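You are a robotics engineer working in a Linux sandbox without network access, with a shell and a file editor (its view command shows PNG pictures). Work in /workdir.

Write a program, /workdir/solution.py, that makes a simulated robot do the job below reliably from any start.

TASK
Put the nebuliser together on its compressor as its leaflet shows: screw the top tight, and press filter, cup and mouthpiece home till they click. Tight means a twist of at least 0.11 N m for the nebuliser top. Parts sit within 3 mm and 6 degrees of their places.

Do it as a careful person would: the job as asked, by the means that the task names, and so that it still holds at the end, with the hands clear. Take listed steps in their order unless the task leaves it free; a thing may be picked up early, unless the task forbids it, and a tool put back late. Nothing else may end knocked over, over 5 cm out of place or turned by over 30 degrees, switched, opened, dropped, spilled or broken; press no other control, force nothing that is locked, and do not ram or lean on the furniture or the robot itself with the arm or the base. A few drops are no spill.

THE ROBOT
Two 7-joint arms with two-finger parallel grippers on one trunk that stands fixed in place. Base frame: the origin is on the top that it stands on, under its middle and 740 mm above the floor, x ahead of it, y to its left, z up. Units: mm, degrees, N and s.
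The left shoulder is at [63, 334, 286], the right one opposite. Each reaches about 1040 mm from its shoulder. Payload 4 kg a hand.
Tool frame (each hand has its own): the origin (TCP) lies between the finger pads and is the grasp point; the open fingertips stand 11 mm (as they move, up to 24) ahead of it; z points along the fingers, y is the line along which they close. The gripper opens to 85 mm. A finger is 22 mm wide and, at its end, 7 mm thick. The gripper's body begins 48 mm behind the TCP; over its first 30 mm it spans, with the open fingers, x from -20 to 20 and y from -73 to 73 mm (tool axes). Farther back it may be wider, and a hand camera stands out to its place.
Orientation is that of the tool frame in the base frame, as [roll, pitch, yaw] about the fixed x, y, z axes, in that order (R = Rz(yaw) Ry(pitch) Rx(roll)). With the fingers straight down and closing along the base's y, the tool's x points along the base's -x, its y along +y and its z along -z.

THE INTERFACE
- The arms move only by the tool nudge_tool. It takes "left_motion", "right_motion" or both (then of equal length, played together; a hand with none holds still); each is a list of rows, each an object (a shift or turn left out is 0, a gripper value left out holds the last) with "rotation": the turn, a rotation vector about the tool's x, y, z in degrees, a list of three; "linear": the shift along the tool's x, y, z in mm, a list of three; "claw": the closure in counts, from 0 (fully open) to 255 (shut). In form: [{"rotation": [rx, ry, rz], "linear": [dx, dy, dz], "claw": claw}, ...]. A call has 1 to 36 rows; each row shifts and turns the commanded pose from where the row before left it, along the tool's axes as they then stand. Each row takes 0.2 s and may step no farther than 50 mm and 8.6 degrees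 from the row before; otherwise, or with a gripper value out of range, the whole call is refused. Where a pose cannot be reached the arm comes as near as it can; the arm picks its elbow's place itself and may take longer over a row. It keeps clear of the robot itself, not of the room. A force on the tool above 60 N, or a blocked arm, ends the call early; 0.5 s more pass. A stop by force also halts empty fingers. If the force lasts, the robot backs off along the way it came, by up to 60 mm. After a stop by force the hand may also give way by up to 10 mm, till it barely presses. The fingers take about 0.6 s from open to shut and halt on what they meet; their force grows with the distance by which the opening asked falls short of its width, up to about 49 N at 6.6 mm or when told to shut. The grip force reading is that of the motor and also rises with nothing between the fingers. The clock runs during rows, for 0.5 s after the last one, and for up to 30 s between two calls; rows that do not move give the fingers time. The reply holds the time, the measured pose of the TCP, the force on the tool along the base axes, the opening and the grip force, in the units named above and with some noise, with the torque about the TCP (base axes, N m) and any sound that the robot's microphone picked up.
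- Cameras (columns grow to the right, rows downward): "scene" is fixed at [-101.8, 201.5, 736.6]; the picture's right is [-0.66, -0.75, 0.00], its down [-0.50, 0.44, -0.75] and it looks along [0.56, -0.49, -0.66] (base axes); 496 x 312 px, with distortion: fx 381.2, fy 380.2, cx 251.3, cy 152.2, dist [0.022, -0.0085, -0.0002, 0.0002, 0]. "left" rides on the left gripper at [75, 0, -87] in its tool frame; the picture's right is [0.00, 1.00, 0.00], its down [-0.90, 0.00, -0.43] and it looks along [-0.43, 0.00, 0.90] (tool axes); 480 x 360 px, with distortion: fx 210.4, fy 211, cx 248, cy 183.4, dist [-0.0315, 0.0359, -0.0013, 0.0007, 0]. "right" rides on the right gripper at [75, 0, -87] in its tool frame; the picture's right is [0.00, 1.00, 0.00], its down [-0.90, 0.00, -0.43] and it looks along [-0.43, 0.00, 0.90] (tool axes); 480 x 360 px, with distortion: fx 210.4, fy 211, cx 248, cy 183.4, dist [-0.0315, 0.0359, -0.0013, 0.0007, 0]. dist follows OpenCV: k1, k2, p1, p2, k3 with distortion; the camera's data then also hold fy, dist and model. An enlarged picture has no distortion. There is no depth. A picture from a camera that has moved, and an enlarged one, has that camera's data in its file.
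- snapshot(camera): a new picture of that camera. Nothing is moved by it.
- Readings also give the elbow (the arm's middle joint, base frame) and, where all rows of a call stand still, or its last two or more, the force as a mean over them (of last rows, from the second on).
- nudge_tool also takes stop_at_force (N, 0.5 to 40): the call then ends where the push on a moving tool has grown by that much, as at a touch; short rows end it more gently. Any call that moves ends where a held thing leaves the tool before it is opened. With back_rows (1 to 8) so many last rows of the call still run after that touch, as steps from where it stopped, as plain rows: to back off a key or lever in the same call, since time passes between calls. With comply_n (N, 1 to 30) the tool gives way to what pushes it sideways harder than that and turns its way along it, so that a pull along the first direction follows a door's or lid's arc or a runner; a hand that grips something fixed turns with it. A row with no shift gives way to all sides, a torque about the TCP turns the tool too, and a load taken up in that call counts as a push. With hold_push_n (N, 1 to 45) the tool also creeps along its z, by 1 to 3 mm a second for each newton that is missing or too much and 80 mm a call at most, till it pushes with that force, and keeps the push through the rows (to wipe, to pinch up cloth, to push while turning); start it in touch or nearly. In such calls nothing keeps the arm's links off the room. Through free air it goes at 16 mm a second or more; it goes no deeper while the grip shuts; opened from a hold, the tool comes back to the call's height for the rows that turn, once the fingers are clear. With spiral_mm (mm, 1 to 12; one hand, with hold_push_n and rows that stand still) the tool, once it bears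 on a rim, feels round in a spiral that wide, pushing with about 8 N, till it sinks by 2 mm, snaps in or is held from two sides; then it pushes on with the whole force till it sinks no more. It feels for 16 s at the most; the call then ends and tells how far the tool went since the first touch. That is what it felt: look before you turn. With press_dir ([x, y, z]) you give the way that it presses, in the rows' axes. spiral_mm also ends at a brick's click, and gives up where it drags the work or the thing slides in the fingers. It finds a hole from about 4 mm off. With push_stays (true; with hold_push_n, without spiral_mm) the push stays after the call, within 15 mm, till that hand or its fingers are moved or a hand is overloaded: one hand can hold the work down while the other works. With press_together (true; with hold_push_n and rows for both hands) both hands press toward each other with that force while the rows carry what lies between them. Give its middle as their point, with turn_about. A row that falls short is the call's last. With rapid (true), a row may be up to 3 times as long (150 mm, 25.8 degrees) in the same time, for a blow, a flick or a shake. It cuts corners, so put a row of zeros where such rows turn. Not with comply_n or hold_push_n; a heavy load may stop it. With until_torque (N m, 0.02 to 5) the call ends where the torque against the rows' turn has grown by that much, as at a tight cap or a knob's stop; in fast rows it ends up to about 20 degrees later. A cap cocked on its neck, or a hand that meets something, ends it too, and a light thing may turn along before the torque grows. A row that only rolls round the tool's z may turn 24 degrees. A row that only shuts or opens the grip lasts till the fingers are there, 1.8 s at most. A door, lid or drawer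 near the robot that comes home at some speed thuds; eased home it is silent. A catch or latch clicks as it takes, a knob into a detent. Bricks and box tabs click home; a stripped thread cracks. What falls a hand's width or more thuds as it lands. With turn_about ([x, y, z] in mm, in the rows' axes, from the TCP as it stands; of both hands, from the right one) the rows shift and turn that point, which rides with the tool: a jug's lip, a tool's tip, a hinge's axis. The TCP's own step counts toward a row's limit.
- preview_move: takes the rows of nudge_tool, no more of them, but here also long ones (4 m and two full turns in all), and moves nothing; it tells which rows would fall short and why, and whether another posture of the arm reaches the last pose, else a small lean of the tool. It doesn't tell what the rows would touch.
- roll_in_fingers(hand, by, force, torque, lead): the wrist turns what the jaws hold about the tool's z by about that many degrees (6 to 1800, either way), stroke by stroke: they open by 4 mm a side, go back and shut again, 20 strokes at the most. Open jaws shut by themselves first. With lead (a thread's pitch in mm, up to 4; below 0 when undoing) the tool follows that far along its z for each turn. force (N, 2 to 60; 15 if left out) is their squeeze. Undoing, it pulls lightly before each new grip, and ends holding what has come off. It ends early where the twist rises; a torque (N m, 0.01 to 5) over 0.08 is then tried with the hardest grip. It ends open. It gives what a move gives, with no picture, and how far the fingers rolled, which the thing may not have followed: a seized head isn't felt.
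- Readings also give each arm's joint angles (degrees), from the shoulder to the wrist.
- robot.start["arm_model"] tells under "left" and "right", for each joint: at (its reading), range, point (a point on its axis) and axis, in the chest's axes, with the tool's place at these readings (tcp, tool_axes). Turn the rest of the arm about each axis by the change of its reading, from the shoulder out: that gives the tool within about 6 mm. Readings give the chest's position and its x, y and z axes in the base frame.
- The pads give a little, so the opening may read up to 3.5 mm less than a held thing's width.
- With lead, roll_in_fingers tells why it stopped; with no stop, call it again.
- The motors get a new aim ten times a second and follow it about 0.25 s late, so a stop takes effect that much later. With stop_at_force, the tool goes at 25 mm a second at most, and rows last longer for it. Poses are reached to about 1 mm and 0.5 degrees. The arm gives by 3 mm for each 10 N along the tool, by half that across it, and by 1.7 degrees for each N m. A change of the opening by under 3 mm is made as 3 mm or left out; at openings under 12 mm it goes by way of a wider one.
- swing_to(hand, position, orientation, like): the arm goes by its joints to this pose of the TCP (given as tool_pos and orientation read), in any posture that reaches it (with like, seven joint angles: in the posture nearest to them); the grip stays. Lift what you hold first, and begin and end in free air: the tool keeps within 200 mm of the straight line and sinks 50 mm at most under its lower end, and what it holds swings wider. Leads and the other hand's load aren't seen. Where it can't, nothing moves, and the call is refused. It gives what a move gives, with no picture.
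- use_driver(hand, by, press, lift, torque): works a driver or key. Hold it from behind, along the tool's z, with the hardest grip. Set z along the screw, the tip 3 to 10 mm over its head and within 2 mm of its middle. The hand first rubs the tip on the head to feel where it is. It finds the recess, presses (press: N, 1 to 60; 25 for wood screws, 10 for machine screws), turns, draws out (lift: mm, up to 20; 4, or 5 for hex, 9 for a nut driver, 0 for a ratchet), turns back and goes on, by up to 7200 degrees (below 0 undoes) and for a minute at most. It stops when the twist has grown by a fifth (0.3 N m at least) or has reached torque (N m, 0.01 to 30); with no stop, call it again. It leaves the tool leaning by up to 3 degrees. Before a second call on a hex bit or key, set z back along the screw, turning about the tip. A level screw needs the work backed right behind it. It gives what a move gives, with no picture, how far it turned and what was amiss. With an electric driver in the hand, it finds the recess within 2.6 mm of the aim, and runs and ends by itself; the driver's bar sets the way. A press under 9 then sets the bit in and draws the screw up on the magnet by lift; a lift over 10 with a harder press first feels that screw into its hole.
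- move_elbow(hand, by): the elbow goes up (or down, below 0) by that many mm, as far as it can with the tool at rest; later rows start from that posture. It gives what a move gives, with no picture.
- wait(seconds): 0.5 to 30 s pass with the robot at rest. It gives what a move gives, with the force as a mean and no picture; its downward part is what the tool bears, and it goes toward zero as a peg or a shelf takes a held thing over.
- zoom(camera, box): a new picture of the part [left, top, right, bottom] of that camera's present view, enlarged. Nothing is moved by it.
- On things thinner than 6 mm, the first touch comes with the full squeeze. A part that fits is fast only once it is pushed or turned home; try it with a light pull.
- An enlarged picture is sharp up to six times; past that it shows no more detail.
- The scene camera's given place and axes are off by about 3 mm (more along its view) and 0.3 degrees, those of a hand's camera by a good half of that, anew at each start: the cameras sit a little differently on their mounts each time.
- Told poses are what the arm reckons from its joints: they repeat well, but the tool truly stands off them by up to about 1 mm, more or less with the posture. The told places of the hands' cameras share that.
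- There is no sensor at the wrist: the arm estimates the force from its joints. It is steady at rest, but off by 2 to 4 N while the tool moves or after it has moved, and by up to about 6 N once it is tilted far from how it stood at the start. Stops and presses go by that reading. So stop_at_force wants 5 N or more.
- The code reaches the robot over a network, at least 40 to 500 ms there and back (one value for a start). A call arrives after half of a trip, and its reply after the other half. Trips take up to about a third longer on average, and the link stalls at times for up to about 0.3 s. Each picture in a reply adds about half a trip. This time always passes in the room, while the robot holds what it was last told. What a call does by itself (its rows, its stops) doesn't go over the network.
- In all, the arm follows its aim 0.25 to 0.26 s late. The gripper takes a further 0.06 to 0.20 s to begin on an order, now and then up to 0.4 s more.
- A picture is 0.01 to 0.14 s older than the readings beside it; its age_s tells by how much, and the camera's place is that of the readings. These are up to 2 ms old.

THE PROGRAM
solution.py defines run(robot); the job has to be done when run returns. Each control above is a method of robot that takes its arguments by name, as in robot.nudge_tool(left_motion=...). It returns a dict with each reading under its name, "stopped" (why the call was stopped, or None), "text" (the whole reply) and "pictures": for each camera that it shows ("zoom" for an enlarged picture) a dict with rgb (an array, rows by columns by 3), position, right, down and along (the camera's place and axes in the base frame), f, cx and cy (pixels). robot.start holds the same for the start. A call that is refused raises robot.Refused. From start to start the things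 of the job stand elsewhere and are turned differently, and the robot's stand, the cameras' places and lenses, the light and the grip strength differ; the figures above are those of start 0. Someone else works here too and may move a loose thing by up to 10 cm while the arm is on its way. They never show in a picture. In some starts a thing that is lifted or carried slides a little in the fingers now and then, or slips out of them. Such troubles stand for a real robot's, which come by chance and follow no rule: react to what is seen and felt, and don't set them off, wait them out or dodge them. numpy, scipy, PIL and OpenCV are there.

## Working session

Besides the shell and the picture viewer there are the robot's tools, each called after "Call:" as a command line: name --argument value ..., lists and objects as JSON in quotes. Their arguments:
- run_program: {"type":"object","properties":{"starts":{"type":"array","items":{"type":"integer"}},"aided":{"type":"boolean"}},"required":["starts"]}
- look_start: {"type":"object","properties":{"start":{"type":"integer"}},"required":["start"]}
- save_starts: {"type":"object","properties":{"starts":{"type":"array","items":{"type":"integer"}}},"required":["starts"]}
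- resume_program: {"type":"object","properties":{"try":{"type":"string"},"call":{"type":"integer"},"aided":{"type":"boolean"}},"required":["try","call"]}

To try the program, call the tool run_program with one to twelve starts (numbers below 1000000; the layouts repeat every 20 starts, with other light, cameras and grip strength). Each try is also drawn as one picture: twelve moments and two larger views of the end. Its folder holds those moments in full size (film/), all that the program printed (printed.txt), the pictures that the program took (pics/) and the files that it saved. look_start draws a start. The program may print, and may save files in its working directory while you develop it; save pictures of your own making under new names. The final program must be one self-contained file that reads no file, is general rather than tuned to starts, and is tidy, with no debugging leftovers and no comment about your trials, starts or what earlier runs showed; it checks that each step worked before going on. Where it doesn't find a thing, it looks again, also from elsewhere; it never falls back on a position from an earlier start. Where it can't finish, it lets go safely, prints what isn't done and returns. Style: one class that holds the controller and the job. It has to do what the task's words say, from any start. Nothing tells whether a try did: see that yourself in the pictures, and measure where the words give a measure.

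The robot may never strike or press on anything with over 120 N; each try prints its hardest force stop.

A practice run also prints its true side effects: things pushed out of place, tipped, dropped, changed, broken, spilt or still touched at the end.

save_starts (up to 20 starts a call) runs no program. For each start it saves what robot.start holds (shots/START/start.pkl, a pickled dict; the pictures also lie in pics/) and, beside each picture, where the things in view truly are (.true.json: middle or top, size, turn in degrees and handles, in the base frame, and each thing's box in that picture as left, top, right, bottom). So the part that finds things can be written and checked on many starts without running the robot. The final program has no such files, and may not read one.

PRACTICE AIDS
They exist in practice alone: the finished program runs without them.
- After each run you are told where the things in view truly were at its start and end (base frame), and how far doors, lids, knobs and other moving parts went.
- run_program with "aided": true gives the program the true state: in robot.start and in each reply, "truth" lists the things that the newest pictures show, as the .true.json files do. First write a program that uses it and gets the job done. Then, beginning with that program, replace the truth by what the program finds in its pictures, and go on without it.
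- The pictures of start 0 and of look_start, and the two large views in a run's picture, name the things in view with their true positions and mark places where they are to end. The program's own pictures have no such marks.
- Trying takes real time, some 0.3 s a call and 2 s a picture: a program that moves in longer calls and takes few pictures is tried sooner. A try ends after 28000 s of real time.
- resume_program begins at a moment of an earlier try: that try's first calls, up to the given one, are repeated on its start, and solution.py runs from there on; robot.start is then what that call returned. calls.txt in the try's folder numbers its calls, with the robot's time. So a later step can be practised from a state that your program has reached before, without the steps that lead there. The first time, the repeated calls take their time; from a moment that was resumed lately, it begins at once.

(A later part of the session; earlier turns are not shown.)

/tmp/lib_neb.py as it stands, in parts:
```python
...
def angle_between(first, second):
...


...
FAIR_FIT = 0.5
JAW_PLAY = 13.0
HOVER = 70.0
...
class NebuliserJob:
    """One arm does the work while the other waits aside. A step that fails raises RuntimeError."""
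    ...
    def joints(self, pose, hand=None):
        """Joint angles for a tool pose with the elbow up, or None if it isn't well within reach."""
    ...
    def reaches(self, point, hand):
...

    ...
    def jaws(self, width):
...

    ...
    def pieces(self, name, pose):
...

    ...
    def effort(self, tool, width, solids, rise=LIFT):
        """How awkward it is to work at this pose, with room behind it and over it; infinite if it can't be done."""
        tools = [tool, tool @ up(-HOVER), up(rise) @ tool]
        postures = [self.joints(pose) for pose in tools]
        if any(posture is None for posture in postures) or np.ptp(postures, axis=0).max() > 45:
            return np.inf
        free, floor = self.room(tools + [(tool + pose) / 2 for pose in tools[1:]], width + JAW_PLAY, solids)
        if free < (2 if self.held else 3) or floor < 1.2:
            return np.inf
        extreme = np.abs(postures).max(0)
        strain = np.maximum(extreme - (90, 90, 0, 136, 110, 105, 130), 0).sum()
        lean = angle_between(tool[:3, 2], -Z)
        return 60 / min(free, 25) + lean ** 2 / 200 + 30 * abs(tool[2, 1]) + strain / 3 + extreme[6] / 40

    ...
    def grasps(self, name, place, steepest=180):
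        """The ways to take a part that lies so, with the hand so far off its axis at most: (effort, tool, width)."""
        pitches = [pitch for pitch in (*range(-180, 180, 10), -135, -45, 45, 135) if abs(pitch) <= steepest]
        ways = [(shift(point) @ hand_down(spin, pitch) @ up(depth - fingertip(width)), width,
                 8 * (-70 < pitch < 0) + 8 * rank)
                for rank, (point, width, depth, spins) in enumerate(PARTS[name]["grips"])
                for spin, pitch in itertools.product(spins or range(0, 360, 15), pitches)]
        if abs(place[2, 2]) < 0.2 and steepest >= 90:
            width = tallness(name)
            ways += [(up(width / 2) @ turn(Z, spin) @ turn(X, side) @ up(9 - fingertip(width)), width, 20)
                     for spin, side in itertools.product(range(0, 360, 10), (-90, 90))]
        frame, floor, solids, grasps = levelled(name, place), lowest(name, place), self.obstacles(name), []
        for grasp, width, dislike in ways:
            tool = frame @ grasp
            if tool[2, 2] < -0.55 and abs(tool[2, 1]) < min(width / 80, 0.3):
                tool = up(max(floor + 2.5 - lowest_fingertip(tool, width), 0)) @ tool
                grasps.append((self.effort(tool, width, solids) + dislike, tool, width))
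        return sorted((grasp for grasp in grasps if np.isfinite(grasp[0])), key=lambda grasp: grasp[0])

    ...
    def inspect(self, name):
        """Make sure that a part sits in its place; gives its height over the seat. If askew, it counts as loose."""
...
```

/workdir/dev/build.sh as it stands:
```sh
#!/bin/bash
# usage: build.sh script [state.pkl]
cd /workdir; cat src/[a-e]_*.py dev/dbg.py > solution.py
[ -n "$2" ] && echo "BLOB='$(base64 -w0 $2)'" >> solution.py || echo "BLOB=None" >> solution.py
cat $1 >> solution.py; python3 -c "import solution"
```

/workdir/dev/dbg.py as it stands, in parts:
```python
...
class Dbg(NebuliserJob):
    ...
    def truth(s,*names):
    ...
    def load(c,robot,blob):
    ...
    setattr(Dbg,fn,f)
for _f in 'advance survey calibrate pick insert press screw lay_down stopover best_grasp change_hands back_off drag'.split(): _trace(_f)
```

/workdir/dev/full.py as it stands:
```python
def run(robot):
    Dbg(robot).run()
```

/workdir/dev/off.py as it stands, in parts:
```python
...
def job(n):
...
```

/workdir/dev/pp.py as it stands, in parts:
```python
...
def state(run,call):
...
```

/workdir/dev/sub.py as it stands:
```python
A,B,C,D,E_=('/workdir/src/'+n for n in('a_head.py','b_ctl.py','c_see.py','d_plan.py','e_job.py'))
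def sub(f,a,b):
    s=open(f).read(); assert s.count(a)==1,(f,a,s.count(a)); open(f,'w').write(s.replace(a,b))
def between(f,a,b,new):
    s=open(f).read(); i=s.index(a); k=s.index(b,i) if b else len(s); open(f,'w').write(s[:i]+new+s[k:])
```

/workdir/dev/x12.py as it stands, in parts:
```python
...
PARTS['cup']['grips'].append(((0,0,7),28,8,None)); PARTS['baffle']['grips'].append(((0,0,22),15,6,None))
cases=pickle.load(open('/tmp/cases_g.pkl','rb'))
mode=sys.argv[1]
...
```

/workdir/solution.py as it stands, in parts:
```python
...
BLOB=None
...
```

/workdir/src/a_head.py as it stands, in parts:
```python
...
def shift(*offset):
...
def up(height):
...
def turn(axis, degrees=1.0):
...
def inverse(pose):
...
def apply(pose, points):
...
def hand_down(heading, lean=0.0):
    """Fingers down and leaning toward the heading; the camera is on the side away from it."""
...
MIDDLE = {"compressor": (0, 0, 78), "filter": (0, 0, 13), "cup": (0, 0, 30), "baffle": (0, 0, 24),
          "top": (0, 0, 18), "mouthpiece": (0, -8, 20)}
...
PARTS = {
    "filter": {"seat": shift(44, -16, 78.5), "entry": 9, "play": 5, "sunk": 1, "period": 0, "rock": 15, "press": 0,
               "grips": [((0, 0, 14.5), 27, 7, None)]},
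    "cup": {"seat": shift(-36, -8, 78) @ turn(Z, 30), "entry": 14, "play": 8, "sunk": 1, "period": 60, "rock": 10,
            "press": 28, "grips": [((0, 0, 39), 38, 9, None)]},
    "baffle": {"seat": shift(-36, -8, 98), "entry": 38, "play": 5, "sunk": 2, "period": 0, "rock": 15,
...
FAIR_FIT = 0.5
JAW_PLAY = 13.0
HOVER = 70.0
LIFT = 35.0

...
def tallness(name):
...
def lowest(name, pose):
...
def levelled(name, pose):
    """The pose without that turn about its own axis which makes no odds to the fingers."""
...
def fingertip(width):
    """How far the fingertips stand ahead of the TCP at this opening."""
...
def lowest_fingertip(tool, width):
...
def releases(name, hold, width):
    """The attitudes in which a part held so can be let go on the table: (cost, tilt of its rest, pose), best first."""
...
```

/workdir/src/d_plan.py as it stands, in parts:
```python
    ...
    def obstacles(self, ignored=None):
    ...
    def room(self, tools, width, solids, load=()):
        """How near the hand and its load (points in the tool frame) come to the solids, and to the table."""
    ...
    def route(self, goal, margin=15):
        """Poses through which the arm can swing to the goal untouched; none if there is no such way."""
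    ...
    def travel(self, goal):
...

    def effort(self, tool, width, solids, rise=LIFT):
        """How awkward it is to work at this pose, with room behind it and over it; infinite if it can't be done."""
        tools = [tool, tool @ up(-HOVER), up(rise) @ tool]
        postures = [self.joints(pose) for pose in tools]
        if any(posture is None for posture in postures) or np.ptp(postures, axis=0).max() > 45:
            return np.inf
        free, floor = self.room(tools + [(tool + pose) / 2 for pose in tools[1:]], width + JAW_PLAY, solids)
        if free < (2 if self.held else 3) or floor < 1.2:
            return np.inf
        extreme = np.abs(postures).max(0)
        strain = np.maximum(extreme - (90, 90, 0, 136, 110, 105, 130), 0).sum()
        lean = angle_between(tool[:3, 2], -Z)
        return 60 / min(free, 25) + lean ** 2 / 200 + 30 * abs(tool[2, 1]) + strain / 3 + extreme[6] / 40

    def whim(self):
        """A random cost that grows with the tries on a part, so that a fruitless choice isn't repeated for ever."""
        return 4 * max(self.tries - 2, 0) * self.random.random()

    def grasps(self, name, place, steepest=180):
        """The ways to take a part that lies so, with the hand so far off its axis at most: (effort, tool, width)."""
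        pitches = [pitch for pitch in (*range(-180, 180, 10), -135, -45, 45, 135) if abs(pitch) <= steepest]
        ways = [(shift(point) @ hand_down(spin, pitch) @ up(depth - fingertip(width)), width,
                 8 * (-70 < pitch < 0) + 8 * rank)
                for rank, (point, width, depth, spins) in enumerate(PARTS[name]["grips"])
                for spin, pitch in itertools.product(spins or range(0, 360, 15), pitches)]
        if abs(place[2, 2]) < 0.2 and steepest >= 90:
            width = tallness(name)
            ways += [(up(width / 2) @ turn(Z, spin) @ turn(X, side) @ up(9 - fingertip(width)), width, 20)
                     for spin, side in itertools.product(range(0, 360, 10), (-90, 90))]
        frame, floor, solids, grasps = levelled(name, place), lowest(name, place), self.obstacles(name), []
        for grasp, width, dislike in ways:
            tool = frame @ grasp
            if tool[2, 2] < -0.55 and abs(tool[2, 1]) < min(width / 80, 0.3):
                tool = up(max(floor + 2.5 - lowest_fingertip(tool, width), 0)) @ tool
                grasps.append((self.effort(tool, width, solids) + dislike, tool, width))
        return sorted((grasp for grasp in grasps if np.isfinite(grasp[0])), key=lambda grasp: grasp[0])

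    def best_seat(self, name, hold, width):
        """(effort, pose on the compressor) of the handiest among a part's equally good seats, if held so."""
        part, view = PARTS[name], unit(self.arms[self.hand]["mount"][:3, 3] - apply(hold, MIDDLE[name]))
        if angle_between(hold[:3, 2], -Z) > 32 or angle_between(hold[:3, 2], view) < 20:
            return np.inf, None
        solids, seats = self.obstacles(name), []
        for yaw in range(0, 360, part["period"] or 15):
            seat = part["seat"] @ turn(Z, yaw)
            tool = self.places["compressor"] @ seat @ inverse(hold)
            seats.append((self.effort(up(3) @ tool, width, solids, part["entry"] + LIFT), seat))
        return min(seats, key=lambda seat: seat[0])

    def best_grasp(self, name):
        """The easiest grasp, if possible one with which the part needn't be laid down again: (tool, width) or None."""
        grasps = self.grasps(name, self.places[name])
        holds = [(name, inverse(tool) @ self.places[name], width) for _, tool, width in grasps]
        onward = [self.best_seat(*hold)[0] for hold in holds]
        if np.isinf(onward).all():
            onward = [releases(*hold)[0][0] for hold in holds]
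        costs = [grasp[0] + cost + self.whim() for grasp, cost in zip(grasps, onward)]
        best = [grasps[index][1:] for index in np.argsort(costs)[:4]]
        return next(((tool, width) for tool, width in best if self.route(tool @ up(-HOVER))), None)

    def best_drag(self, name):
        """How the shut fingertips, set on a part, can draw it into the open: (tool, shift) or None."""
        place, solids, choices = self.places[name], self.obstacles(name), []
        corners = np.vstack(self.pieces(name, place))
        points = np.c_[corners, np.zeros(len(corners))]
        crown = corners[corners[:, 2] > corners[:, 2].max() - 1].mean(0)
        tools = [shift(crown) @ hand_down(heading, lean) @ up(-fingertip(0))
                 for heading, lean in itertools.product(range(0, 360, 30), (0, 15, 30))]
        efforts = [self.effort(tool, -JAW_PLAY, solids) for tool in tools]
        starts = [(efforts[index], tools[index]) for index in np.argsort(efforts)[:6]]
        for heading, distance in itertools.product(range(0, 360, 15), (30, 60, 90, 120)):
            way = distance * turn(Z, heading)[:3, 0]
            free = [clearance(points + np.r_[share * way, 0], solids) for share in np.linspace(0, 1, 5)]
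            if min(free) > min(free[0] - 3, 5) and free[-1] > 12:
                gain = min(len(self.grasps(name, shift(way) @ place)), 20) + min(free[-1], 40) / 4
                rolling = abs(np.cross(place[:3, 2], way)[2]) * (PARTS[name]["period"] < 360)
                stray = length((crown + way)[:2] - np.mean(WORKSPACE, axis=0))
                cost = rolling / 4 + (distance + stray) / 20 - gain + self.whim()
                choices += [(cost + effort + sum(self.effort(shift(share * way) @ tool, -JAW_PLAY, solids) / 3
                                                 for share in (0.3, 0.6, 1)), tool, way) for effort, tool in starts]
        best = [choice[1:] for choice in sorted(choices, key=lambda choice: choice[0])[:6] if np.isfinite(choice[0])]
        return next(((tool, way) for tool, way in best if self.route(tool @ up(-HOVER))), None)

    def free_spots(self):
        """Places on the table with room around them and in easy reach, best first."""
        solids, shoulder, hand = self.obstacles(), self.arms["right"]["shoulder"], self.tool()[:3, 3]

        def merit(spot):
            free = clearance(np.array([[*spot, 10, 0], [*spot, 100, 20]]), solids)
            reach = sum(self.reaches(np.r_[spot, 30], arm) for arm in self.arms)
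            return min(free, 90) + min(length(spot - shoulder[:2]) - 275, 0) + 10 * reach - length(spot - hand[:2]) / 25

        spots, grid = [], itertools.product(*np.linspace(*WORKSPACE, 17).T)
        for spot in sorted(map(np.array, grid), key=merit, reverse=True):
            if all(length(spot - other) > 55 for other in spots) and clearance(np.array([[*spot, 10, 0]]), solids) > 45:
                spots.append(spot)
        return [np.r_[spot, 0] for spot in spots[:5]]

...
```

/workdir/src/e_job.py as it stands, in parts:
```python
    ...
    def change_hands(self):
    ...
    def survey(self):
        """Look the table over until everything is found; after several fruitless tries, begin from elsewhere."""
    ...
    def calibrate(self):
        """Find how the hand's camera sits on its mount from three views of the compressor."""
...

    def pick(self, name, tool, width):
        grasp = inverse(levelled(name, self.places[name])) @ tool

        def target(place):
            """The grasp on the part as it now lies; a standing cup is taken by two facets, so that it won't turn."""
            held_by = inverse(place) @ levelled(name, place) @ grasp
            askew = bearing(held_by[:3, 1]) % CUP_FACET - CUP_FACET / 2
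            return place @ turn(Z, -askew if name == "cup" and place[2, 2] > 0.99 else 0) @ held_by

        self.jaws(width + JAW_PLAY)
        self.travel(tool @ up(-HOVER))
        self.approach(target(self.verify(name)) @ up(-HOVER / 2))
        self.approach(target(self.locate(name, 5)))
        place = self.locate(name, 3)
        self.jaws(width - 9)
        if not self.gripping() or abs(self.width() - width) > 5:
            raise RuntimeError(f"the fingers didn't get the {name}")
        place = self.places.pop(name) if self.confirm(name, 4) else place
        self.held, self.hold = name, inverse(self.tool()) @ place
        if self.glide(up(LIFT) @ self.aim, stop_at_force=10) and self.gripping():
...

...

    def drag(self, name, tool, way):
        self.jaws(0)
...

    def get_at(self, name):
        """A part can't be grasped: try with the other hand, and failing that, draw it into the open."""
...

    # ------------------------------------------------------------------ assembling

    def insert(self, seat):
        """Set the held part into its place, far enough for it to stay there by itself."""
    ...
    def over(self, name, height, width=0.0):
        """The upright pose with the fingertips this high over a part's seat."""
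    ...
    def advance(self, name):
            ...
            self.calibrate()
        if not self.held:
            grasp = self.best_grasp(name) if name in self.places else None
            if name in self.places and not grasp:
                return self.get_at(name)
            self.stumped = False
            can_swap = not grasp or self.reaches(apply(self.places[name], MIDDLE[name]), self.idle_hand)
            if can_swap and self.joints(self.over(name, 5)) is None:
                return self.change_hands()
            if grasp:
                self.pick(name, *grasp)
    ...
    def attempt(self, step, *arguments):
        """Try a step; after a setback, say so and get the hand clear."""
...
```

Call:
resume_program --try "032_start68" --call 321 --aided true

```text
start 68: the program ran to its end; ended at 855 s after 217 calls; force stops 0; side effects: none; picture: runs/034_start68/film.png
truly, at the start (base frame, mm): nebuliser compressor middle [413.0, -72.0, 46.0], turned 111.0 degrees; green baffle middle [192.0, 3.0, 28.0], turned 91.0 degrees; yellow air filter middle [290.0, -77.0, 11.0], turned 82.0 degrees; medicine cup middle [243.0, -206.0, 19.0], turned -61.0 degrees; nebuliser top middle [364.0, -302.0, 23.0], turned 52.0 degrees; white mouthpiece middle [138.0, -78.0, 13.0], turned 167.0 degrees; nebuliser leaflet middle [623.0, -189.0, 133.0], turned -90.0 degrees; yellow pot lid middle [400.0, 107.0, 6.0], turned -65.0 degrees; teal pot lid middle [469.0, 183.0, 6.0], turned -54.0 degrees; red pot lid middle [398.0, 182.0, 6.0], turned -76.0 degrees; blue pot lid middle [323.0, 108.0, 6.0], turned -87.0 degrees; purple pot lid middle [322.0, 181.0, 6.0], turned -98.0 degrees; orange pot lid middle [254.0, 109.0, 6.0],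 turned -109.0 degrees
truly, at the end (base frame, mm): nebuliser compressor middle [413.0, -72.0, 46.0], turned 111.0 degrees; green baffle middle [221.0, -48.0, 28.0], turned 91.0 degrees; yellow air filter middle [412.0, -25.0, 89.0], turned -30.0 degrees; medicine cup middle [433.0, -103.0, 107.0], turned 49.0 degrees; nebuliser top middle [353.0, -281.0, 23.0], turned 52.0 degrees; white mouthpiece middle [135.0, -78.0, 13.0], turned 167.0 degrees; orange pot lid middle [254.0, 109.0, 6.0], turned -109.0 degrees; blue pot lid middle [323.0, 108.0, 6.0], turned -87.0 degrees; yellow pot lid middle [400.0, 107.0, 6.0], turned -65.0 degrees; carousel base middle [358.0, 340.0, 41.0], turned -90.0 degrees; green pot lid middle [256.0, 180.0, 6.0], turned -120.0 degrees; purple pot lid middle [322.0, 181.0, 6.0], turned -98.0 degrees; carousel leaflet middle [627.0, 380.0, 133.0], turned -90.0 degrees; red pot lid middle [398.0, 182.0, 6.0], turned -76.0 degrees; nebuliser leaflet middle [623.0, -189.0, 133.0], turned -90.0 degrees
(cup) (cup) ['filter', 'cup'] 8
baffle 41.2 (array([-0., -0., -1.]), array([ 30.  , -51.96,   0.  ])) [('baffle', [192.0, 3.0, 28.0], 91.0, 0, [0.0, 56.0])]
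   -> [('baffle', [221.0, -48.0, 28.0], 91.0, 0, [0.0, 56.0])] [221.22 -48.45  16.  ]
top 54.0 (array([-0.,  0., -1.]), array([-15.  ,  25.98,   0.  ])) [('top', [364.0, -302.0, 23.0], 52.0, 0, [0.0, 45.0])]
   -> [('top', [353.0, -281.0, 23.0], 52.0, 0, [0.0, 45.0])] [ 352.45 -281.88   16.  ]
mouthpiece 4.8 (array([-0.13, -0.22, -0.97]), array([ 84.85, -84.85,   0.  ])) [('mouthpiece', [138.0, -78.0, 13.0], 167.0, 90, [-3.0, 30.0])]
   -> [('mouthpiece', [135.0, -78.0, 13.0], 167.0, 90, [-3.0, 30.0])] [140.38 -77.09  16.01]
```

```bash
cd /workdir && grep -n -A13 ">> drag" runs/034_start68/log.txt | cut -c1-170; grep -n ">>\|!!" runs/034_start68/log.txt | head -40 | tr '\n' ' '
```

```text
31:[351 518s] >> drag cup
32-[352 523s] nudge  [397.0, -84.1, 290.0] [180.0, -0.1, 35.9] F [-0.4, -1.1, -1.1] Tz 0.09 w 0.0 36.5 
33-[353 527s] swing  [450.5, -196.6, 128.1] [-179.8, 14.9, -59.9] F [0.1, -0.6, 1.3] Tz 0.47 w 0.0 35.7 
34-[354 527s]   FIT conf cup q0.94 [1.6 2.4 0.1] [ 0.1 -0.4  0.2] err [-0.7  0.1  0.1] tilt 90/90
35-[355 531s] nudge stop  [442.8, -178.7, 65.4] [-179.9, 14.9, -59.9] F [0.5, -1.3, 1.7] Tz 0.45 w 0.0 35.7 
36-[356 532s] nudge  [443.7, -179.0, 61.0] [-179.8, 14.9, -59.9] F [0.4, -1.6, 6.2] Tz 0.34 w 0.0 36.2 
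37-[357 536s] nudge stop  [400.1, -221.7, 59.1] [-179.8, 14.9, -59.9] F [0.7, 0.3, -0.7] Tz 0.15 w 0.0 36.2 
38-[358 538s] nudge  [400.2, -221.6, 67.0] [-179.8, 14.9, -59.9] F [0.6, -1.0, -1.4] Tz -0.01 w 0.0 35.7 
39-[359 539s] nudge  [409.5, -237.7, 135.3] [-179.8, 14.9, -59.9] F [0.0, 0.0, -1.3] Tz 0.12 w 0.0 36.0 
40-[359 539s] >> advance cup
41-[359 539s] >> survey
42-[360 543s] swing  [289.8, -360.1, 289.9] [180.0, 0.2, 0.1] F [1.1, -0.4, 0.4] Tz 0.33 w 0.0 36.2 
43-[362 543s]   FIT conf baff q0.97 [ 2.5  1.6 -0.4] [-0.  0. -0.] err [ 0.9  0.1 -0. ] tilt 0/0
44-[363 543s]   FIT conf mout q0.79 [2.9 1.3 0.4] [ 0.1  0.  -0. ] err [ 0.7 -0.4  0.5] tilt 90/90
--
173:[473 706s] >> drag baffle
174-[474 739s] nudge  [399.8, -199.8, 320.3] [180.0, -0.1, -0.1] F [0.0, -0.8, 1.3] Tz 0.24 w 0.0 33.9 
175-[475 742s] swing  [192.4, 3.7, 149.8] [179.9, 0.0, 60.1] F [0.1, -1.0, 1.3] Tz 0.14 w 0.0 33.9 
176-[476 742s]   FIT conf baff q0.93 [-0.4 -0.8  0. ] [ 0.  0. -0.] err [ 0.3 -0.2  0. ] tilt 0/0
177-[477 746s] nudge stop  [191.8, 2.9, 85.1] [180.0, 0.0, 60.0] F [-0.7, -0.6, 2.6] Tz 0.5 w 0.0 34.0 
178-[478 748s] nudge  [192.3, 2.7, 79.6] [179.9, 0.0, 60.0] F [-0.1, -2.6, 6.3] Tz 0.33 w 0.0 35.1 
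179-[479 752s] nudge stop  [221.2, -47.8, 80.2] [-180.0, -0.2, 60.1] F [-1.8, 1.4, 7.0] Tz 0.2 w 0.0 35.4 
180-[480 753s] nudge  [221.8, -48.8, 85.9] [-180.0, 0.0, 60.0] F [-1.3, -1.2, -0.2] Tz 0.2 w 0.0 34.2 
181-[481 755s] nudge  [221.8, -49.2, 155.7] [-180.0, 0.0, 60.0] F [-1.4, -1.1, 0.4] Tz 0.08 w 0.0 34.4 
182-[481 755s] >> survey
183-[482 757s] swing  [400.6, -200.8, 320.5] [180.0, -0.2, -0.2] F [-1.8, 0.5, 1.0] Tz 0.22 w 0.0 33.6 
184-[483 757s] MOVED baffle ([192.0, 3.0, 28.0], 476) [221.0, -48.0, 28.0] 0
185-[484 757s]   FIT conf top q0.89 [ 0.2 -0.2  0. ] [0. 0. 0.] err [-0.2 -0.4 -0.5] tilt 0/0
186-[485 757s]   FIT conf comp q0.85 [ 0.1 -0.2  0. ] [ 0. -0.  0.] err [ 0.1 -0.3 -0.1] tilt 0/0
--
193:[493 760s] >> drag top
194-[494 792s] nudge  [400.4, -200.3, 320.1] [179.9, -0.2, -0.1] F [-1.8, 0.5, 0.8] Tz 0.24 w 0.0 33.9 
195-[495 795s] swing  [364.7, -301.3, 138.5] [-180.0, 0.1, 0.0] F [0.4, -0.7, 2.4] Tz 0.39 w 0.0 34.4 
196-[496 795s]   FIT conf top q0.90 [-0.   0.5  0. ] [ 0. -0. -0.] err [-0.1 -0.  -0.5] tilt 0/0
197-[497 799s] nudge stop  [363.6, -300.7, 73.6] [180.0, 0.1, 0.0] F [-0.4, -1.6, 3.1] Tz 0.64 w 0.0 34.2 
198-[498 800s] nudge  [364.1, -300.5, 68.8] [180.0, 0.1, 0.0] F [-0.4, -1.8, 8.1] Tz 0.67 w 0.0 34.5 
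199-[499 803s] nudge stop  [349.5, -275.2, 68.9] [179.9, -0.1, 0.0] F [1.0, -3.9, 7.2] Tz 0.36 w 0.0 35.2 
200-[500 804s] nudge  [348.8, -275.4, 74.4] [-180.0, 0.1, 0.0] F [-0.4, -0.5, -0.3] Tz 0.04 w 0.0 34.0 
201-[501 806s] nudge  [349.4, -274.9, 144.7] [-180.0, 0.0, 0.0] F [-0.4, -1.6, 0.2] Tz 0.14 w 0.0 34.0 
202-[501 806s] >> survey
203-[502 809s] swing  [400.3, -199.5, 320.3] [-180.0, 0.0, 0.1] F [-0.6, -1.2, 1.0] Tz 0.21 w 0.0 34.1 
204-[503 809s] MOVED top ([364.0, -302.0, 23.0], 496) [353.0, -281.0, 23.0] 0
205-[504 809s]   FIT conf comp q0.85 [-0.   0.1  0. ] [ 0. -0.  0.] err [ 0.2 -0.2 -0. ] tilt 0/0
206-[505 809s]   FIT conf baff q0.97 [-0.2  0.2  0. ] [-0. -0. -0.] err [ 0.1 -0.3  0. ] tilt 0/0
--
213:[513 811s] >> drag mouthpiece
214-[514 818s] nudge  [400.3, -199.9, 319.9] [-180.0, 0.1, 0.0] F [-0.6, -1.2, 1.1] Tz 0.2 w 0.0 34.3 
215-[515 821s] swing  [163.5, -62.8, 119.1] [179.9, 14.9, 60.1] F [0.7, -1.1, 2.7] Tz 0.33 w 0.0 34.3 
216-[516 821s]   FIT conf mout q0.91 [-0.4 -1.  -0. ] [-0.3 -0.  -0. ] err [ 0.3 -1.   0.5] tilt 90/90
217-[517 825s] nudge stop  [153.8, -79.1, 56.5] [-180.0, 14.9, 60.0] F [-1.9, -1.0, 3.3] Tz 0.56 w 0.0 34.0 
218-[518 827s] nudge  [154.3, -78.9, 54.4] [-179.9, 14.9, 60.0] F [-2.1, -2.9, 16.6] Tz 0.57 w 0.0 34.0 
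219-[519 834s] nudge stop  [239.6, -164.8, 48.6] [-180.0, 14.9, 60.0] F [-1.0, 0.9, 1.0] Tz 0.34 w 0.0 34.0 
220-[520 835s] nudge  [239.8, -164.6, 56.8] [-180.0, 14.9, 60.0] F [-0.5, 1.1, -0.8] Tz 0.08 w 0.0 34.1 
221-[521 837s] nudge  [248.7, -149.0, 124.5] [-180.0, 14.9, 60.0] F [0.1, -0.5, 0.6] Tz 0.08 w 0.0 34.2 
222-[521 837s] >> survey
223-[522 840s] swing  [400.1, -200.6, 320.3] [-179.8, 0.0, 0.0] F [-1.0, -0.7, 1.7] Tz 0.21 w 0.0 34.3 
224-[524 840s]   FIT conf comp q0.85 [-0.1  0.  -0. ] [ 0. -0. -0.] err [ 0.1 -0.2 -0. ] tilt 0/0
225-[525 840s]   FIT conf baff q0.97 [ 0. -0. -0.] [-0. -0.  0.] err [ 0.2 -0.3  0. ] tilt 0/0
226-[526 840s]   FIT conf top q0.91 [-0.1  0.1 -0. ] [ 0. -0. -0.] err [-0.6 -0.7 -0.5] tilt 0/0
1:[321 474s] >> advance cup 2:[321 474s] >> survey 18:[338 488s] >> calibrate 30:[351 518s] >> best_grasp cup 31:[351 518s] >> drag cup 40:[359 539s] >> advance cup 41:[359 539s] >> survey 47:[365 543s] >> best_grasp cup 49:[365 543s] >> pick cup 61:[376 560s] >> lay_down 62:[376 560s] >> stopover 73:[385 581s] >> advance cup 74:[385 581s] >> survey 83:[394 593s] >> best_grasp cup 85:[394 593s] >> pick cup 97:[405 609s] >> lay_down 98:[405 609s] >> stopover 110:[415 634s] >> advance cup 111:[415 634s] >> survey 119:[423 648s] >> best_grasp cup 121:[423 648s] >> pick cup 133:[434 666s] >> insert 151:[451 683s] >> press cup 168:[467 704s] >> survey 173:[473 706s] >> drag baffle 182:[481 755s] >> survey 188:[487 757s] >> survey 193:[493 760s] >> drag top 202:[501 806s] >> survey 208:[507 809s] >> survey 213:[513 811s] >> drag mouthpiece 222:[521 837s] >> survey 
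```

```bash
cd /workdir && cat > dev/r_shove2.py <<'EOF'
def run(robot):
    s=Dbg.load(robot,BLOB); s.tries=0
    s.survey(); s.calibrate(); name='mouthpiece'
    for lean,hd,way in ((0,-120,(35,-20,0)),(20,-90,(0,-40,0)),(0,-120,(40,0,0)),(20,-120,(-20,-35,0)),(20,-120,(20,35,0)),(15,-120,(35,-20,0)),(0,180,(0,40,0))):
        s.survey(); corners=np.vstack(s.pieces(name,s.places[name])); crown = corners[corners[:, 2] > corners[:, 2].max() - 1].mean(0)
        a=s.truth(name)[0]; ax=s.places[name][:3,2]
        s.attempt(s.drag,name,shift(crown)@hand_down(hd,lean)@up(-fingertip(0)),np.array(way,float)); s.survey(); b=s.truth(name)[0]
        print(lean,hd,way,'axis',ax,'->',np.subtract(b[1],a[1]),b[2]-a[2],b[3])
EOF
dev/build.sh dev/r_shove2.py runs/032_start68/state321.pkl
```

```text
(no output)
```

Call:
resume_program --try "032_start68" --call 321 --aided true

```text
start 68: the program ran to its end; ended at 809 s after 274 calls; force stops 0; side effects: none; picture: runs/035_start68/film.png
truly, at the start (base frame, mm): nebuliser compressor middle [413.0, -72.0, 46.0], turned 111.0 degrees; green baffle middle [192.0, 3.0, 28.0], turned 91.0 degrees; yellow air filter middle [290.0, -77.0, 11.0], turned 82.0 degrees; medicine cup middle [243.0, -206.0, 19.0], turned -61.0 degrees; nebuliser top middle [364.0, -302.0, 23.0], turned 52.0 degrees; white mouthpiece middle [138.0, -78.0, 13.0], turned 167.0 degrees; nebuliser leaflet middle [623.0, -189.0, 133.0], turned -90.0 degrees; yellow pot lid middle [400.0, 107.0, 6.0], turned -65.0 degrees; teal pot lid middle [469.0, 183.0, 6.0], turned -54.0 degrees; red pot lid middle [398.0, 182.0, 6.0], turned -76.0 degrees; blue pot lid middle [323.0, 108.0, 6.0], turned -87.0 degrees; purple pot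 lid middle [322.0, 181.0, 6.0], turned -98.0 degrees; orange pot lid middle [254.0, 109.0, 6.0], turned -109.0 degrees
truly, at the end (base frame, mm): nebuliser compressor middle [413.0, -72.0, 46.0], turned 111.0 degrees; green baffle middle [192.0, 3.0, 28.0], turned 91.0 degrees; yellow air filter middle [412.0, -25.0, 89.0], turned -30.0 degrees; medicine cup middle [431.0, -182.0, 19.0], turned -44.0 degrees; nebuliser top middle [364.0, -302.0, 23.0], turned 52.0 degrees; white mouthpiece middle [103.0, -77.0, 19.0], turned 77.0 degrees; orange pot lid middle [254.0, 109.0, 6.0], turned -109.0 degrees; blue pot lid middle [323.0, 108.0, 6.0], turned -87.0 degrees; yellow pot lid middle [400.0, 107.0, 6.0], turned -65.0 degrees; carousel base middle [358.0, 340.0, 41.0], turned -90.0 degrees; green pot lid middle [256.0, 180.0, 6.0], turned -120.0 degrees; purple pot lid middle [322.0, 181.0, 6.0], turned -98.0 degrees; carousel leaflet middle [627.0, 380.0, 133.0], turned -90.0 degrees; red pot lid middle [398.0, 182.0, 6.0], turned -76.0 degrees; nebuliser leaflet middle [623.0, -189.0, 133.0], turned -90.0 degrees
0 -120 (35, -20, 0) axis [ 0.22  0.98 -0.  ] -> [-17.   3.   0.] -4.0 90
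20 -90 (0, -40, 0) axis [ 0.3   0.96 -0.  ] -> [ -3. -12.   0.] 3.0 90
0 -120 (40, 0, 0) axis [ 0.25  0.97 -0.  ] -> [-12.   3.   0.] -1.0 90
20 -120 (-20, -35, 0) axis [ 0.26  0.97 -0.  ] -> [-4. -5.  0.] -2.0 90
20 -120 (20, 35, 0) axis [0.29 0.96 0.  ] -> [ 1. 12.  6.] -86.0 129
Setback: the mouthpiece doesn't lie as it was seen.
15 -120 (35, -20, 0) axis [0.63 0.77 0.  ] -> [0. 0. 0.] 0.0 129
0 180 (0, 40, 0) axis [0.63 0.77 0.  ] -> [0. 0. 0.] 0.0 129
```

```bash
cd /workdir/dev && cat > x14.py <<'EOF'
from pp import *
import lib_neb, inspect, textwrap
from collections import Counter
cases=pickle.load(open('/tmp/cases_g.pkl','rb'))
se=textwrap.dedent(inspect.getsource(NebuliserJob.effort)); sg=textwrap.dedent(inspect.getsource(NebuliserJob.grasps))
js={r:state(r,50) for r in {c[0] for c in cases}}
def test(tag,play,free,roll,lift=0,side=(0,)):
    ns=dict(vars(lib_neb)); ns['JAW_PLAY']=play
    exec(se.replace('(2 if self.held else 3)',str(free)),ns)
    g=sg.replace('min(width / 80, 0.3)',roll).replace("for grasp, width, dislike in ways:",f"for (grasp, width, dislike),sx in itertools.product(ways,{side}):").replace("tool = frame @ grasp","tool = frame @ grasp @ shift(sx,0,0)")
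    exec(g,ns)
    NebuliserJob.effort=ns['effort']; NebuliserJob.grasps=ns['grasps']; ok=0; bad=Counter()
    for run,name,pose in cases:
        j=js[run]; old=dict(j.places); j.held=None; j.places[name]=pose; r=False
        for j.hand in('right','left'): r=r or len(j.grasps(name,pose))>0
        ok+=r; j.places=old
        if not r: bad[name[:3],round(angle_between(pose[:3,2],Z))]+=1
    print(tag,ok,dict(bad))
test('base',13,3,'min(width / 80, 0.3)')
test('tight',6,0,'min(width / 80, 0.3)')
test('tight+roll',6,0,'min(width / 55, 0.5)')
test('tight+roll+side',6,0,'min(width / 55, 0.5)',side=(0,-8,8))
EOF
time python3 x14.py
```

```text
base 0 {('fil', 90): 7, ('mou', 90): 17, ('fil', 62): 16, ('top', 90): 3, ('top', 112): 2, ('mou', 0): 3, ('fil', 180): 4, ('baf', 98): 8, ('mou', 180): 5, ('mou', 39): 4, ('baf', 0): 3, ('cup', 90): 2, ('fil', 0): 2, ('cup', 0): 1}
tight 35 {('fil', 90): 2, ('top', 90): 3, ('top', 112): 2, ('mou', 90): 12, ('fil', 62): 12, ('mou', 180): 2, ('baf', 98): 3, ('mou', 39): 1, ('cup', 90): 1, ('fil', 0): 2, ('cup', 0): 1, ('mou', 0): 1}
tight+roll 41 {('fil', 90): 2, ('top', 90): 3, ('top', 112): 2, ('mou', 90): 12, ('mou', 180): 2, ('fil', 62): 9, ('mou', 39): 1, ('cup', 90): 1, ('fil', 0): 2, ('cup', 0): 1, ('mou', 0): 1}
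tight+roll+side 54 {('fil', 90): 1, ('mou', 90): 8, ('mou', 180): 2, ('fil', 62): 6, ('top', 90): 2, ('mou', 39): 1, ('fil', 0): 2, ('cup', 0): 1}
real	1m37.009s
user	1m37.114s
sys	0m0.060s
```

```bash
cd /workdir && mkdir -p old/v35 && cp src/* old/v35/ && cat > /tmp/e3.py <<'EOF'
import sys; sys.path.insert(0,'/workdir/dev')
from sub import *
between(D,'    def best_drag(','    def free_spots(','')
between(E_,'    def drag(','    # ------------------------------------------------------------------ assembling','')
sub(A,'JAW_PLAY = 13.0\n','JAW_PLAY = 13.0\nCRAMPED_PLAY = 6.0\n')
sub(B,'        self.stumped = False\n','')
between(D,'    def effort(','    def whim(','''    def effort(self, tool, width, solids, rise=LIFT, play=JAW_PLAY):
        """How awkward it is to work at this pose, with room behind it and over it; infinite if it can't be done."""
        tools = [tool, tool @ up(-HOVER), up(rise) @ tool]
        postures = [self.joints(pose) for pose in tools]
        if any(posture is None for posture in postures) or np.ptp(postures, axis=0).max() > 45:
            return np.inf
        free, floor = self.room(tools + [(tool + pose) / 2 for pose in tools[1:]], width + play, solids)
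        if free < (2 if self.held else 3 if play == JAW_PLAY else 0.3) or floor < 1.2:
            return np.inf
        extreme = np.abs(postures).max(0)
        strain = np.maximum(extreme - (90, 90, 0, 136, 110, 105, 130), 0).sum()
        lean = angle_between(tool[:3, 2], -Z)
        return 60 / np.clip(free, 2, 25) + lean ** 2 / 200 + 30 * abs(tool[2, 1]) + strain / 3 + extreme[6] / 40

''')
between(D,'    def grasps(','    def best_seat(','''    def grasps(self, name, place, steepest=180, play=JAW_PLAY):
        """The ways to take a part that lies so, with the hand so far off its axis at most: (effort, tool, width)."""
        pitches = [pitch for pitch in (*range(-180, 180, 10), -135, -45, 45, 135) if abs(pitch) <= steepest]
        ways = [(shift(point) @ hand_down(spin, pitch) @ up(depth - fingertip(width)), width,
                 8 * (-70 < pitch < 0) + 8 * rank)
                for rank, (point, width, depth, spins) in enumerate(PARTS[name]["grips"])
                for spin, pitch in itertools.product(spins or range(0, 360, 15), pitches)]
        if abs(place[2, 2]) < 0.2 and steepest >= 90:
            width = tallness(name)
            ways += [(up(width / 2) @ turn(Z, spin) @ turn(X, side) @ up(9 - fingertip(width)), width, 20)
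                     for spin, side in itertools.product(range(0, 360, 10), (-90, 90))]
        frame, floor, solids, grasps = levelled(name, place), lowest(name, place), self.obstacles(name), []
        for (grasp, width, dislike), aside in itertools.product(ways, (0,) if play == JAW_PLAY else (0, -7, 7)):
            tool = frame @ grasp @ shift(aside, 0, 0)
            if tool[2, 2] < -0.55 and abs(tool[2, 1]) < min(width / 80, 0.3):
                tool = up(max(floor + 2.5 - lowest_fingertip(tool, width), 0)) @ tool
                grasps.append((self.effort(tool, width, solids, play=play) + dislike + 3 * abs(aside), tool, width))
        return sorted((grasp for grasp in grasps if np.isfinite(grasp[0])), key=lambda grasp: grasp[0])

''')
between(D,'    def best_grasp(','    def free_spots(','''    def best_grasp(self, name, play):
        """The easiest grasp, if possible one that spares laying the part down again: (tool, width, play) or None."""
        grasps = self.grasps(name, self.places[name], play=play)
        holds = [(name, inverse(tool) @ self.places[name], width) for _, tool, width in grasps]
        onward = [self.best_seat(*hold)[0] for hold in holds]
        if np.isinf(onward).all():
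            onward = [releases(*hold)[0][0] for hold in holds]
        costs = [grasp[0] + cost + self.whim() for grasp, cost in zip(grasps, onward)]
        best = [grasps[index][1:] for index in np.argsort(costs)[:4]]
        return next(((tool, width, play) for tool, width in best if self.route(tool @ up(-HOVER))), None)

''')
sub(E_,'def pick(self, name, tool, width):','def pick(self, name, tool, width, play):')
sub(E_,'''        self.jaws(width + JAW_PLAY)
        self.travel(tool @ up(-HOVER))''','''        self.jaws(width + play)
        self.travel(tool @ up(-HOVER))''')
sub(E_,'''        if not self.held:
            grasp = self.best_grasp(name) if name in self.places else None
            if name in self.places and not grasp:
                return self.get_at(name)
            self.stumped = False
            can_swap = not grasp or self.reaches(apply(self.places[name], MIDDLE[name]), self.idle_hand)
            if can_swap and self.joints(self.over(name, 5)) is None:
                return self.change_hands()
''','''        if not self.held:
            loose = name in self.places
            grasp = loose and (self.best_grasp(name, JAW_PLAY) or self.best_grasp(name, CRAMPED_PLAY))
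            can_swap = not loose or self.reaches(apply(self.places[name], MIDDLE[name]), self.idle_hand)
            if (loose and not grasp) or (can_swap and self.joints(self.over(name, 5)) is None):
                return self.change_hands()
''')
EOF
python3 /tmp/e3.py; sed -i 's/back_off drag/back_off/' dev/dbg.py
cat > dev/r_shove.py <<'EOF'
def run(robot):
    s=Dbg.load(robot,BLOB)
    name='cup'
    while name not in s.done and s.tries < 10:
        s.attempt(s.advance, name)
        s.tries += 1
    print(s.done, s.tries)
EOF
dev/build.sh dev/r_shove.py runs/032_start68/state321.pkl
```

```text
(no output)
```

Call:
resume_program --try "032_start68" --call 321 --aided true

```text
start 68: the program ran to its end; ended at 684 s after 144 calls; force stops 0; side effects: none; picture: runs/036_start68/film.png
truly, at the start (base frame, mm): nebuliser compressor middle [413.0, -72.0, 46.0], turned 111.0 degrees; green baffle middle [192.0, 3.0, 28.0], turned 91.0 degrees; yellow air filter middle [290.0, -77.0, 11.0], turned 82.0 degrees; medicine cup middle [243.0, -206.0, 19.0], turned -61.0 degrees; nebuliser top middle [364.0, -302.0, 23.0], turned 52.0 degrees; white mouthpiece middle [138.0, -78.0, 13.0], turned 167.0 degrees; nebuliser leaflet middle [623.0, -189.0, 133.0], turned -90.0 degrees; yellow pot lid middle [400.0, 107.0, 6.0], turned -65.0 degrees; teal pot lid middle [469.0, 183.0, 6.0], turned -54.0 degrees; red pot lid middle [398.0, 182.0, 6.0], turned -76.0 degrees; blue pot lid middle [323.0, 108.0, 6.0], turned -87.0 degrees; purple pot lid middle [322.0, 181.0, 6.0], turned -98.0 degrees; orange pot lid middle [254.0, 109.0, 6.0], turned -109.0 degrees
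truly, at the end (base frame, mm): nebuliser compressor middle [413.0, -72.0, 46.0], turned 111.0 degrees; green baffle middle [192.0, 3.0, 28.0], turned 91.0 degrees; yellow air filter middle [412.0, -25.0, 89.0], turned -30.0 degrees; medicine cup middle [433.0, -103.0, 107.0], turned 110.0 degrees; nebuliser top middle [364.0, -302.0, 23.0], turned 52.0 degrees; white mouthpiece middle [138.0, -78.0, 13.0], turned 167.0 degrees; nebuliser leaflet middle [623.0, -189.0, 133.0], turned -90.0 degrees; yellow pot lid middle [400.0, 107.0, 6.0], turned -65.0 degrees; blue pot lid middle [323.0, 108.0, 6.0], turned -87.0 degrees; orange pot lid middle [254.0, 109.0, 6.0], turned -109.0 degrees; red pot lid middle [398.0, 182.0, 6.0], turned -76.0 degrees; teal pot lid middle [469.0, 183.0, 6.0], turned -54.0 degrees; purple pot lid middle [322.0, 181.0, 6.0], turned -98.0 degrees; carousel base middle [358.0, 340.0, 41.0], turned -90.0 degrees; green pot lid middle [256.0, 180.0, 6.0], turned -120.0 degrees; carousel leaflet middle [627.0, 380.0, 133.0], turned -90.0 degrees
(cup) (cup) [421] Setback: the cup has slipped out of the hand.
['filter', 'cup'] 8
```

```bash
cd /workdir && grep -n -A16 ">> best_grasp" runs/036_start68/log.txt | cut -c1-170 | head -24; dev/build.sh dev/full.py; awk 'length>120{print FILENAME": "FNR}' src/*
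```

```text
30:[351 518s] >> best_grasp cup
31:[351 518s] >> best_grasp cup
32-[351 518s]    -> lean 20 w 58.0 cpu 0.3 [  9.  44.  -0. 105. -22.  46. -35.]
33-[351 518s] >> pick cup
34-[352 520s] nudge  [396.5, -84.1, 289.4] [179.9, -0.1, 36.3] F [0.2, -0.7, -0.1] Tz 0.15 w 64.6 0.1 
35-[353 523s] swing  [448.7, -203.2, 93.9] [179.7, 20.0, -44.1] F [2.0, -0.6, 0.1] Tz 0.41 w 64.6 0.0 
36-[354 523s]   FIT conf cup q0.90 [2.  1.9 0.1] [-0.  -0.   0.6] err [-0.4 -0.1 -0. ] tilt 90/90
37-[355 526s] nudge stop  [441.3, -192.6, 61.9] [179.7, 20.0, -44.0] F [1.6, -2.2, 1.5] Tz 0.38 w 64.6 0.1 
38-[356 526s]   FIT conf cup q0.90 [-0.  0. -0.] [-0.1 -0.1 -0.6] err [-0.5 -0.1 -0. ] tilt 90/90
39-[357 529s] nudge stop  [433.2, -184.9, 28.5] [179.7, 20.0, -44.4] F [0.9, -1.8, 0.1] Tz 0.47 w 64.6 0.0 
40-[358 529s]   FIT conf cup q0.88 [ 0.4 -0.3  0.1] [-0.1 -0.1 -1.6] err [-0.1 -0.5  0. ] tilt 90/90
41-[359 530s] nudge  [433.2, -185.0, 28.5] [179.7, 20.0, -44.4] F [1.0, -1.8, 0.3] Tz 0.46 w 57.6 36.0 
42-[360 530s]   FIT conf cup q0.94 [-0.1 -0.1  0. ] [-0.  -0.   0.2] err [ 0.8 -0.6  0.1] tilt 90/90
43-[361 533s] nudge stop  [433.4, -184.5, 63.2] [179.7, 19.9, -44.5] F [1.4, -2.3, -1.8] Tz 0.02 w 57.6 36.4 
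44-[362 533s]   FIT hold cup q0.86 [ 0.6  0.4 -5.5] [-0.1  0.2 -3.1] err [0.6 0.4 1.2] tilt 90/89
45-[362 533s] >> lay_down
46-[362 533s] >> stopover
47-[362 533s]    -> [ 260. -170.   19.] tilt 90 cpu 1.9
--
64:[377 552s] >> best_grasp cup
65-[377 552s]    -> lean 19 w 38 cpu 0.3 [ 58.  37.  -0. 123.  17.  37.  18.]
66-[377 552s] >> pick cup
67-[378 555s] nudge  [289.9, -360.2, 290.2] [180.0, 0.2, -0.2] F [1.7, -0.3, 0.4] Tz 0.12 w 50.9 0.1 
68-[379 559s] swing  [252.5, -99.4, 98.3] [179.8, 19.0, 90.2] F [1.6, -0.4, 1.7] Tz 0.13 w 50.9 0.0 
```

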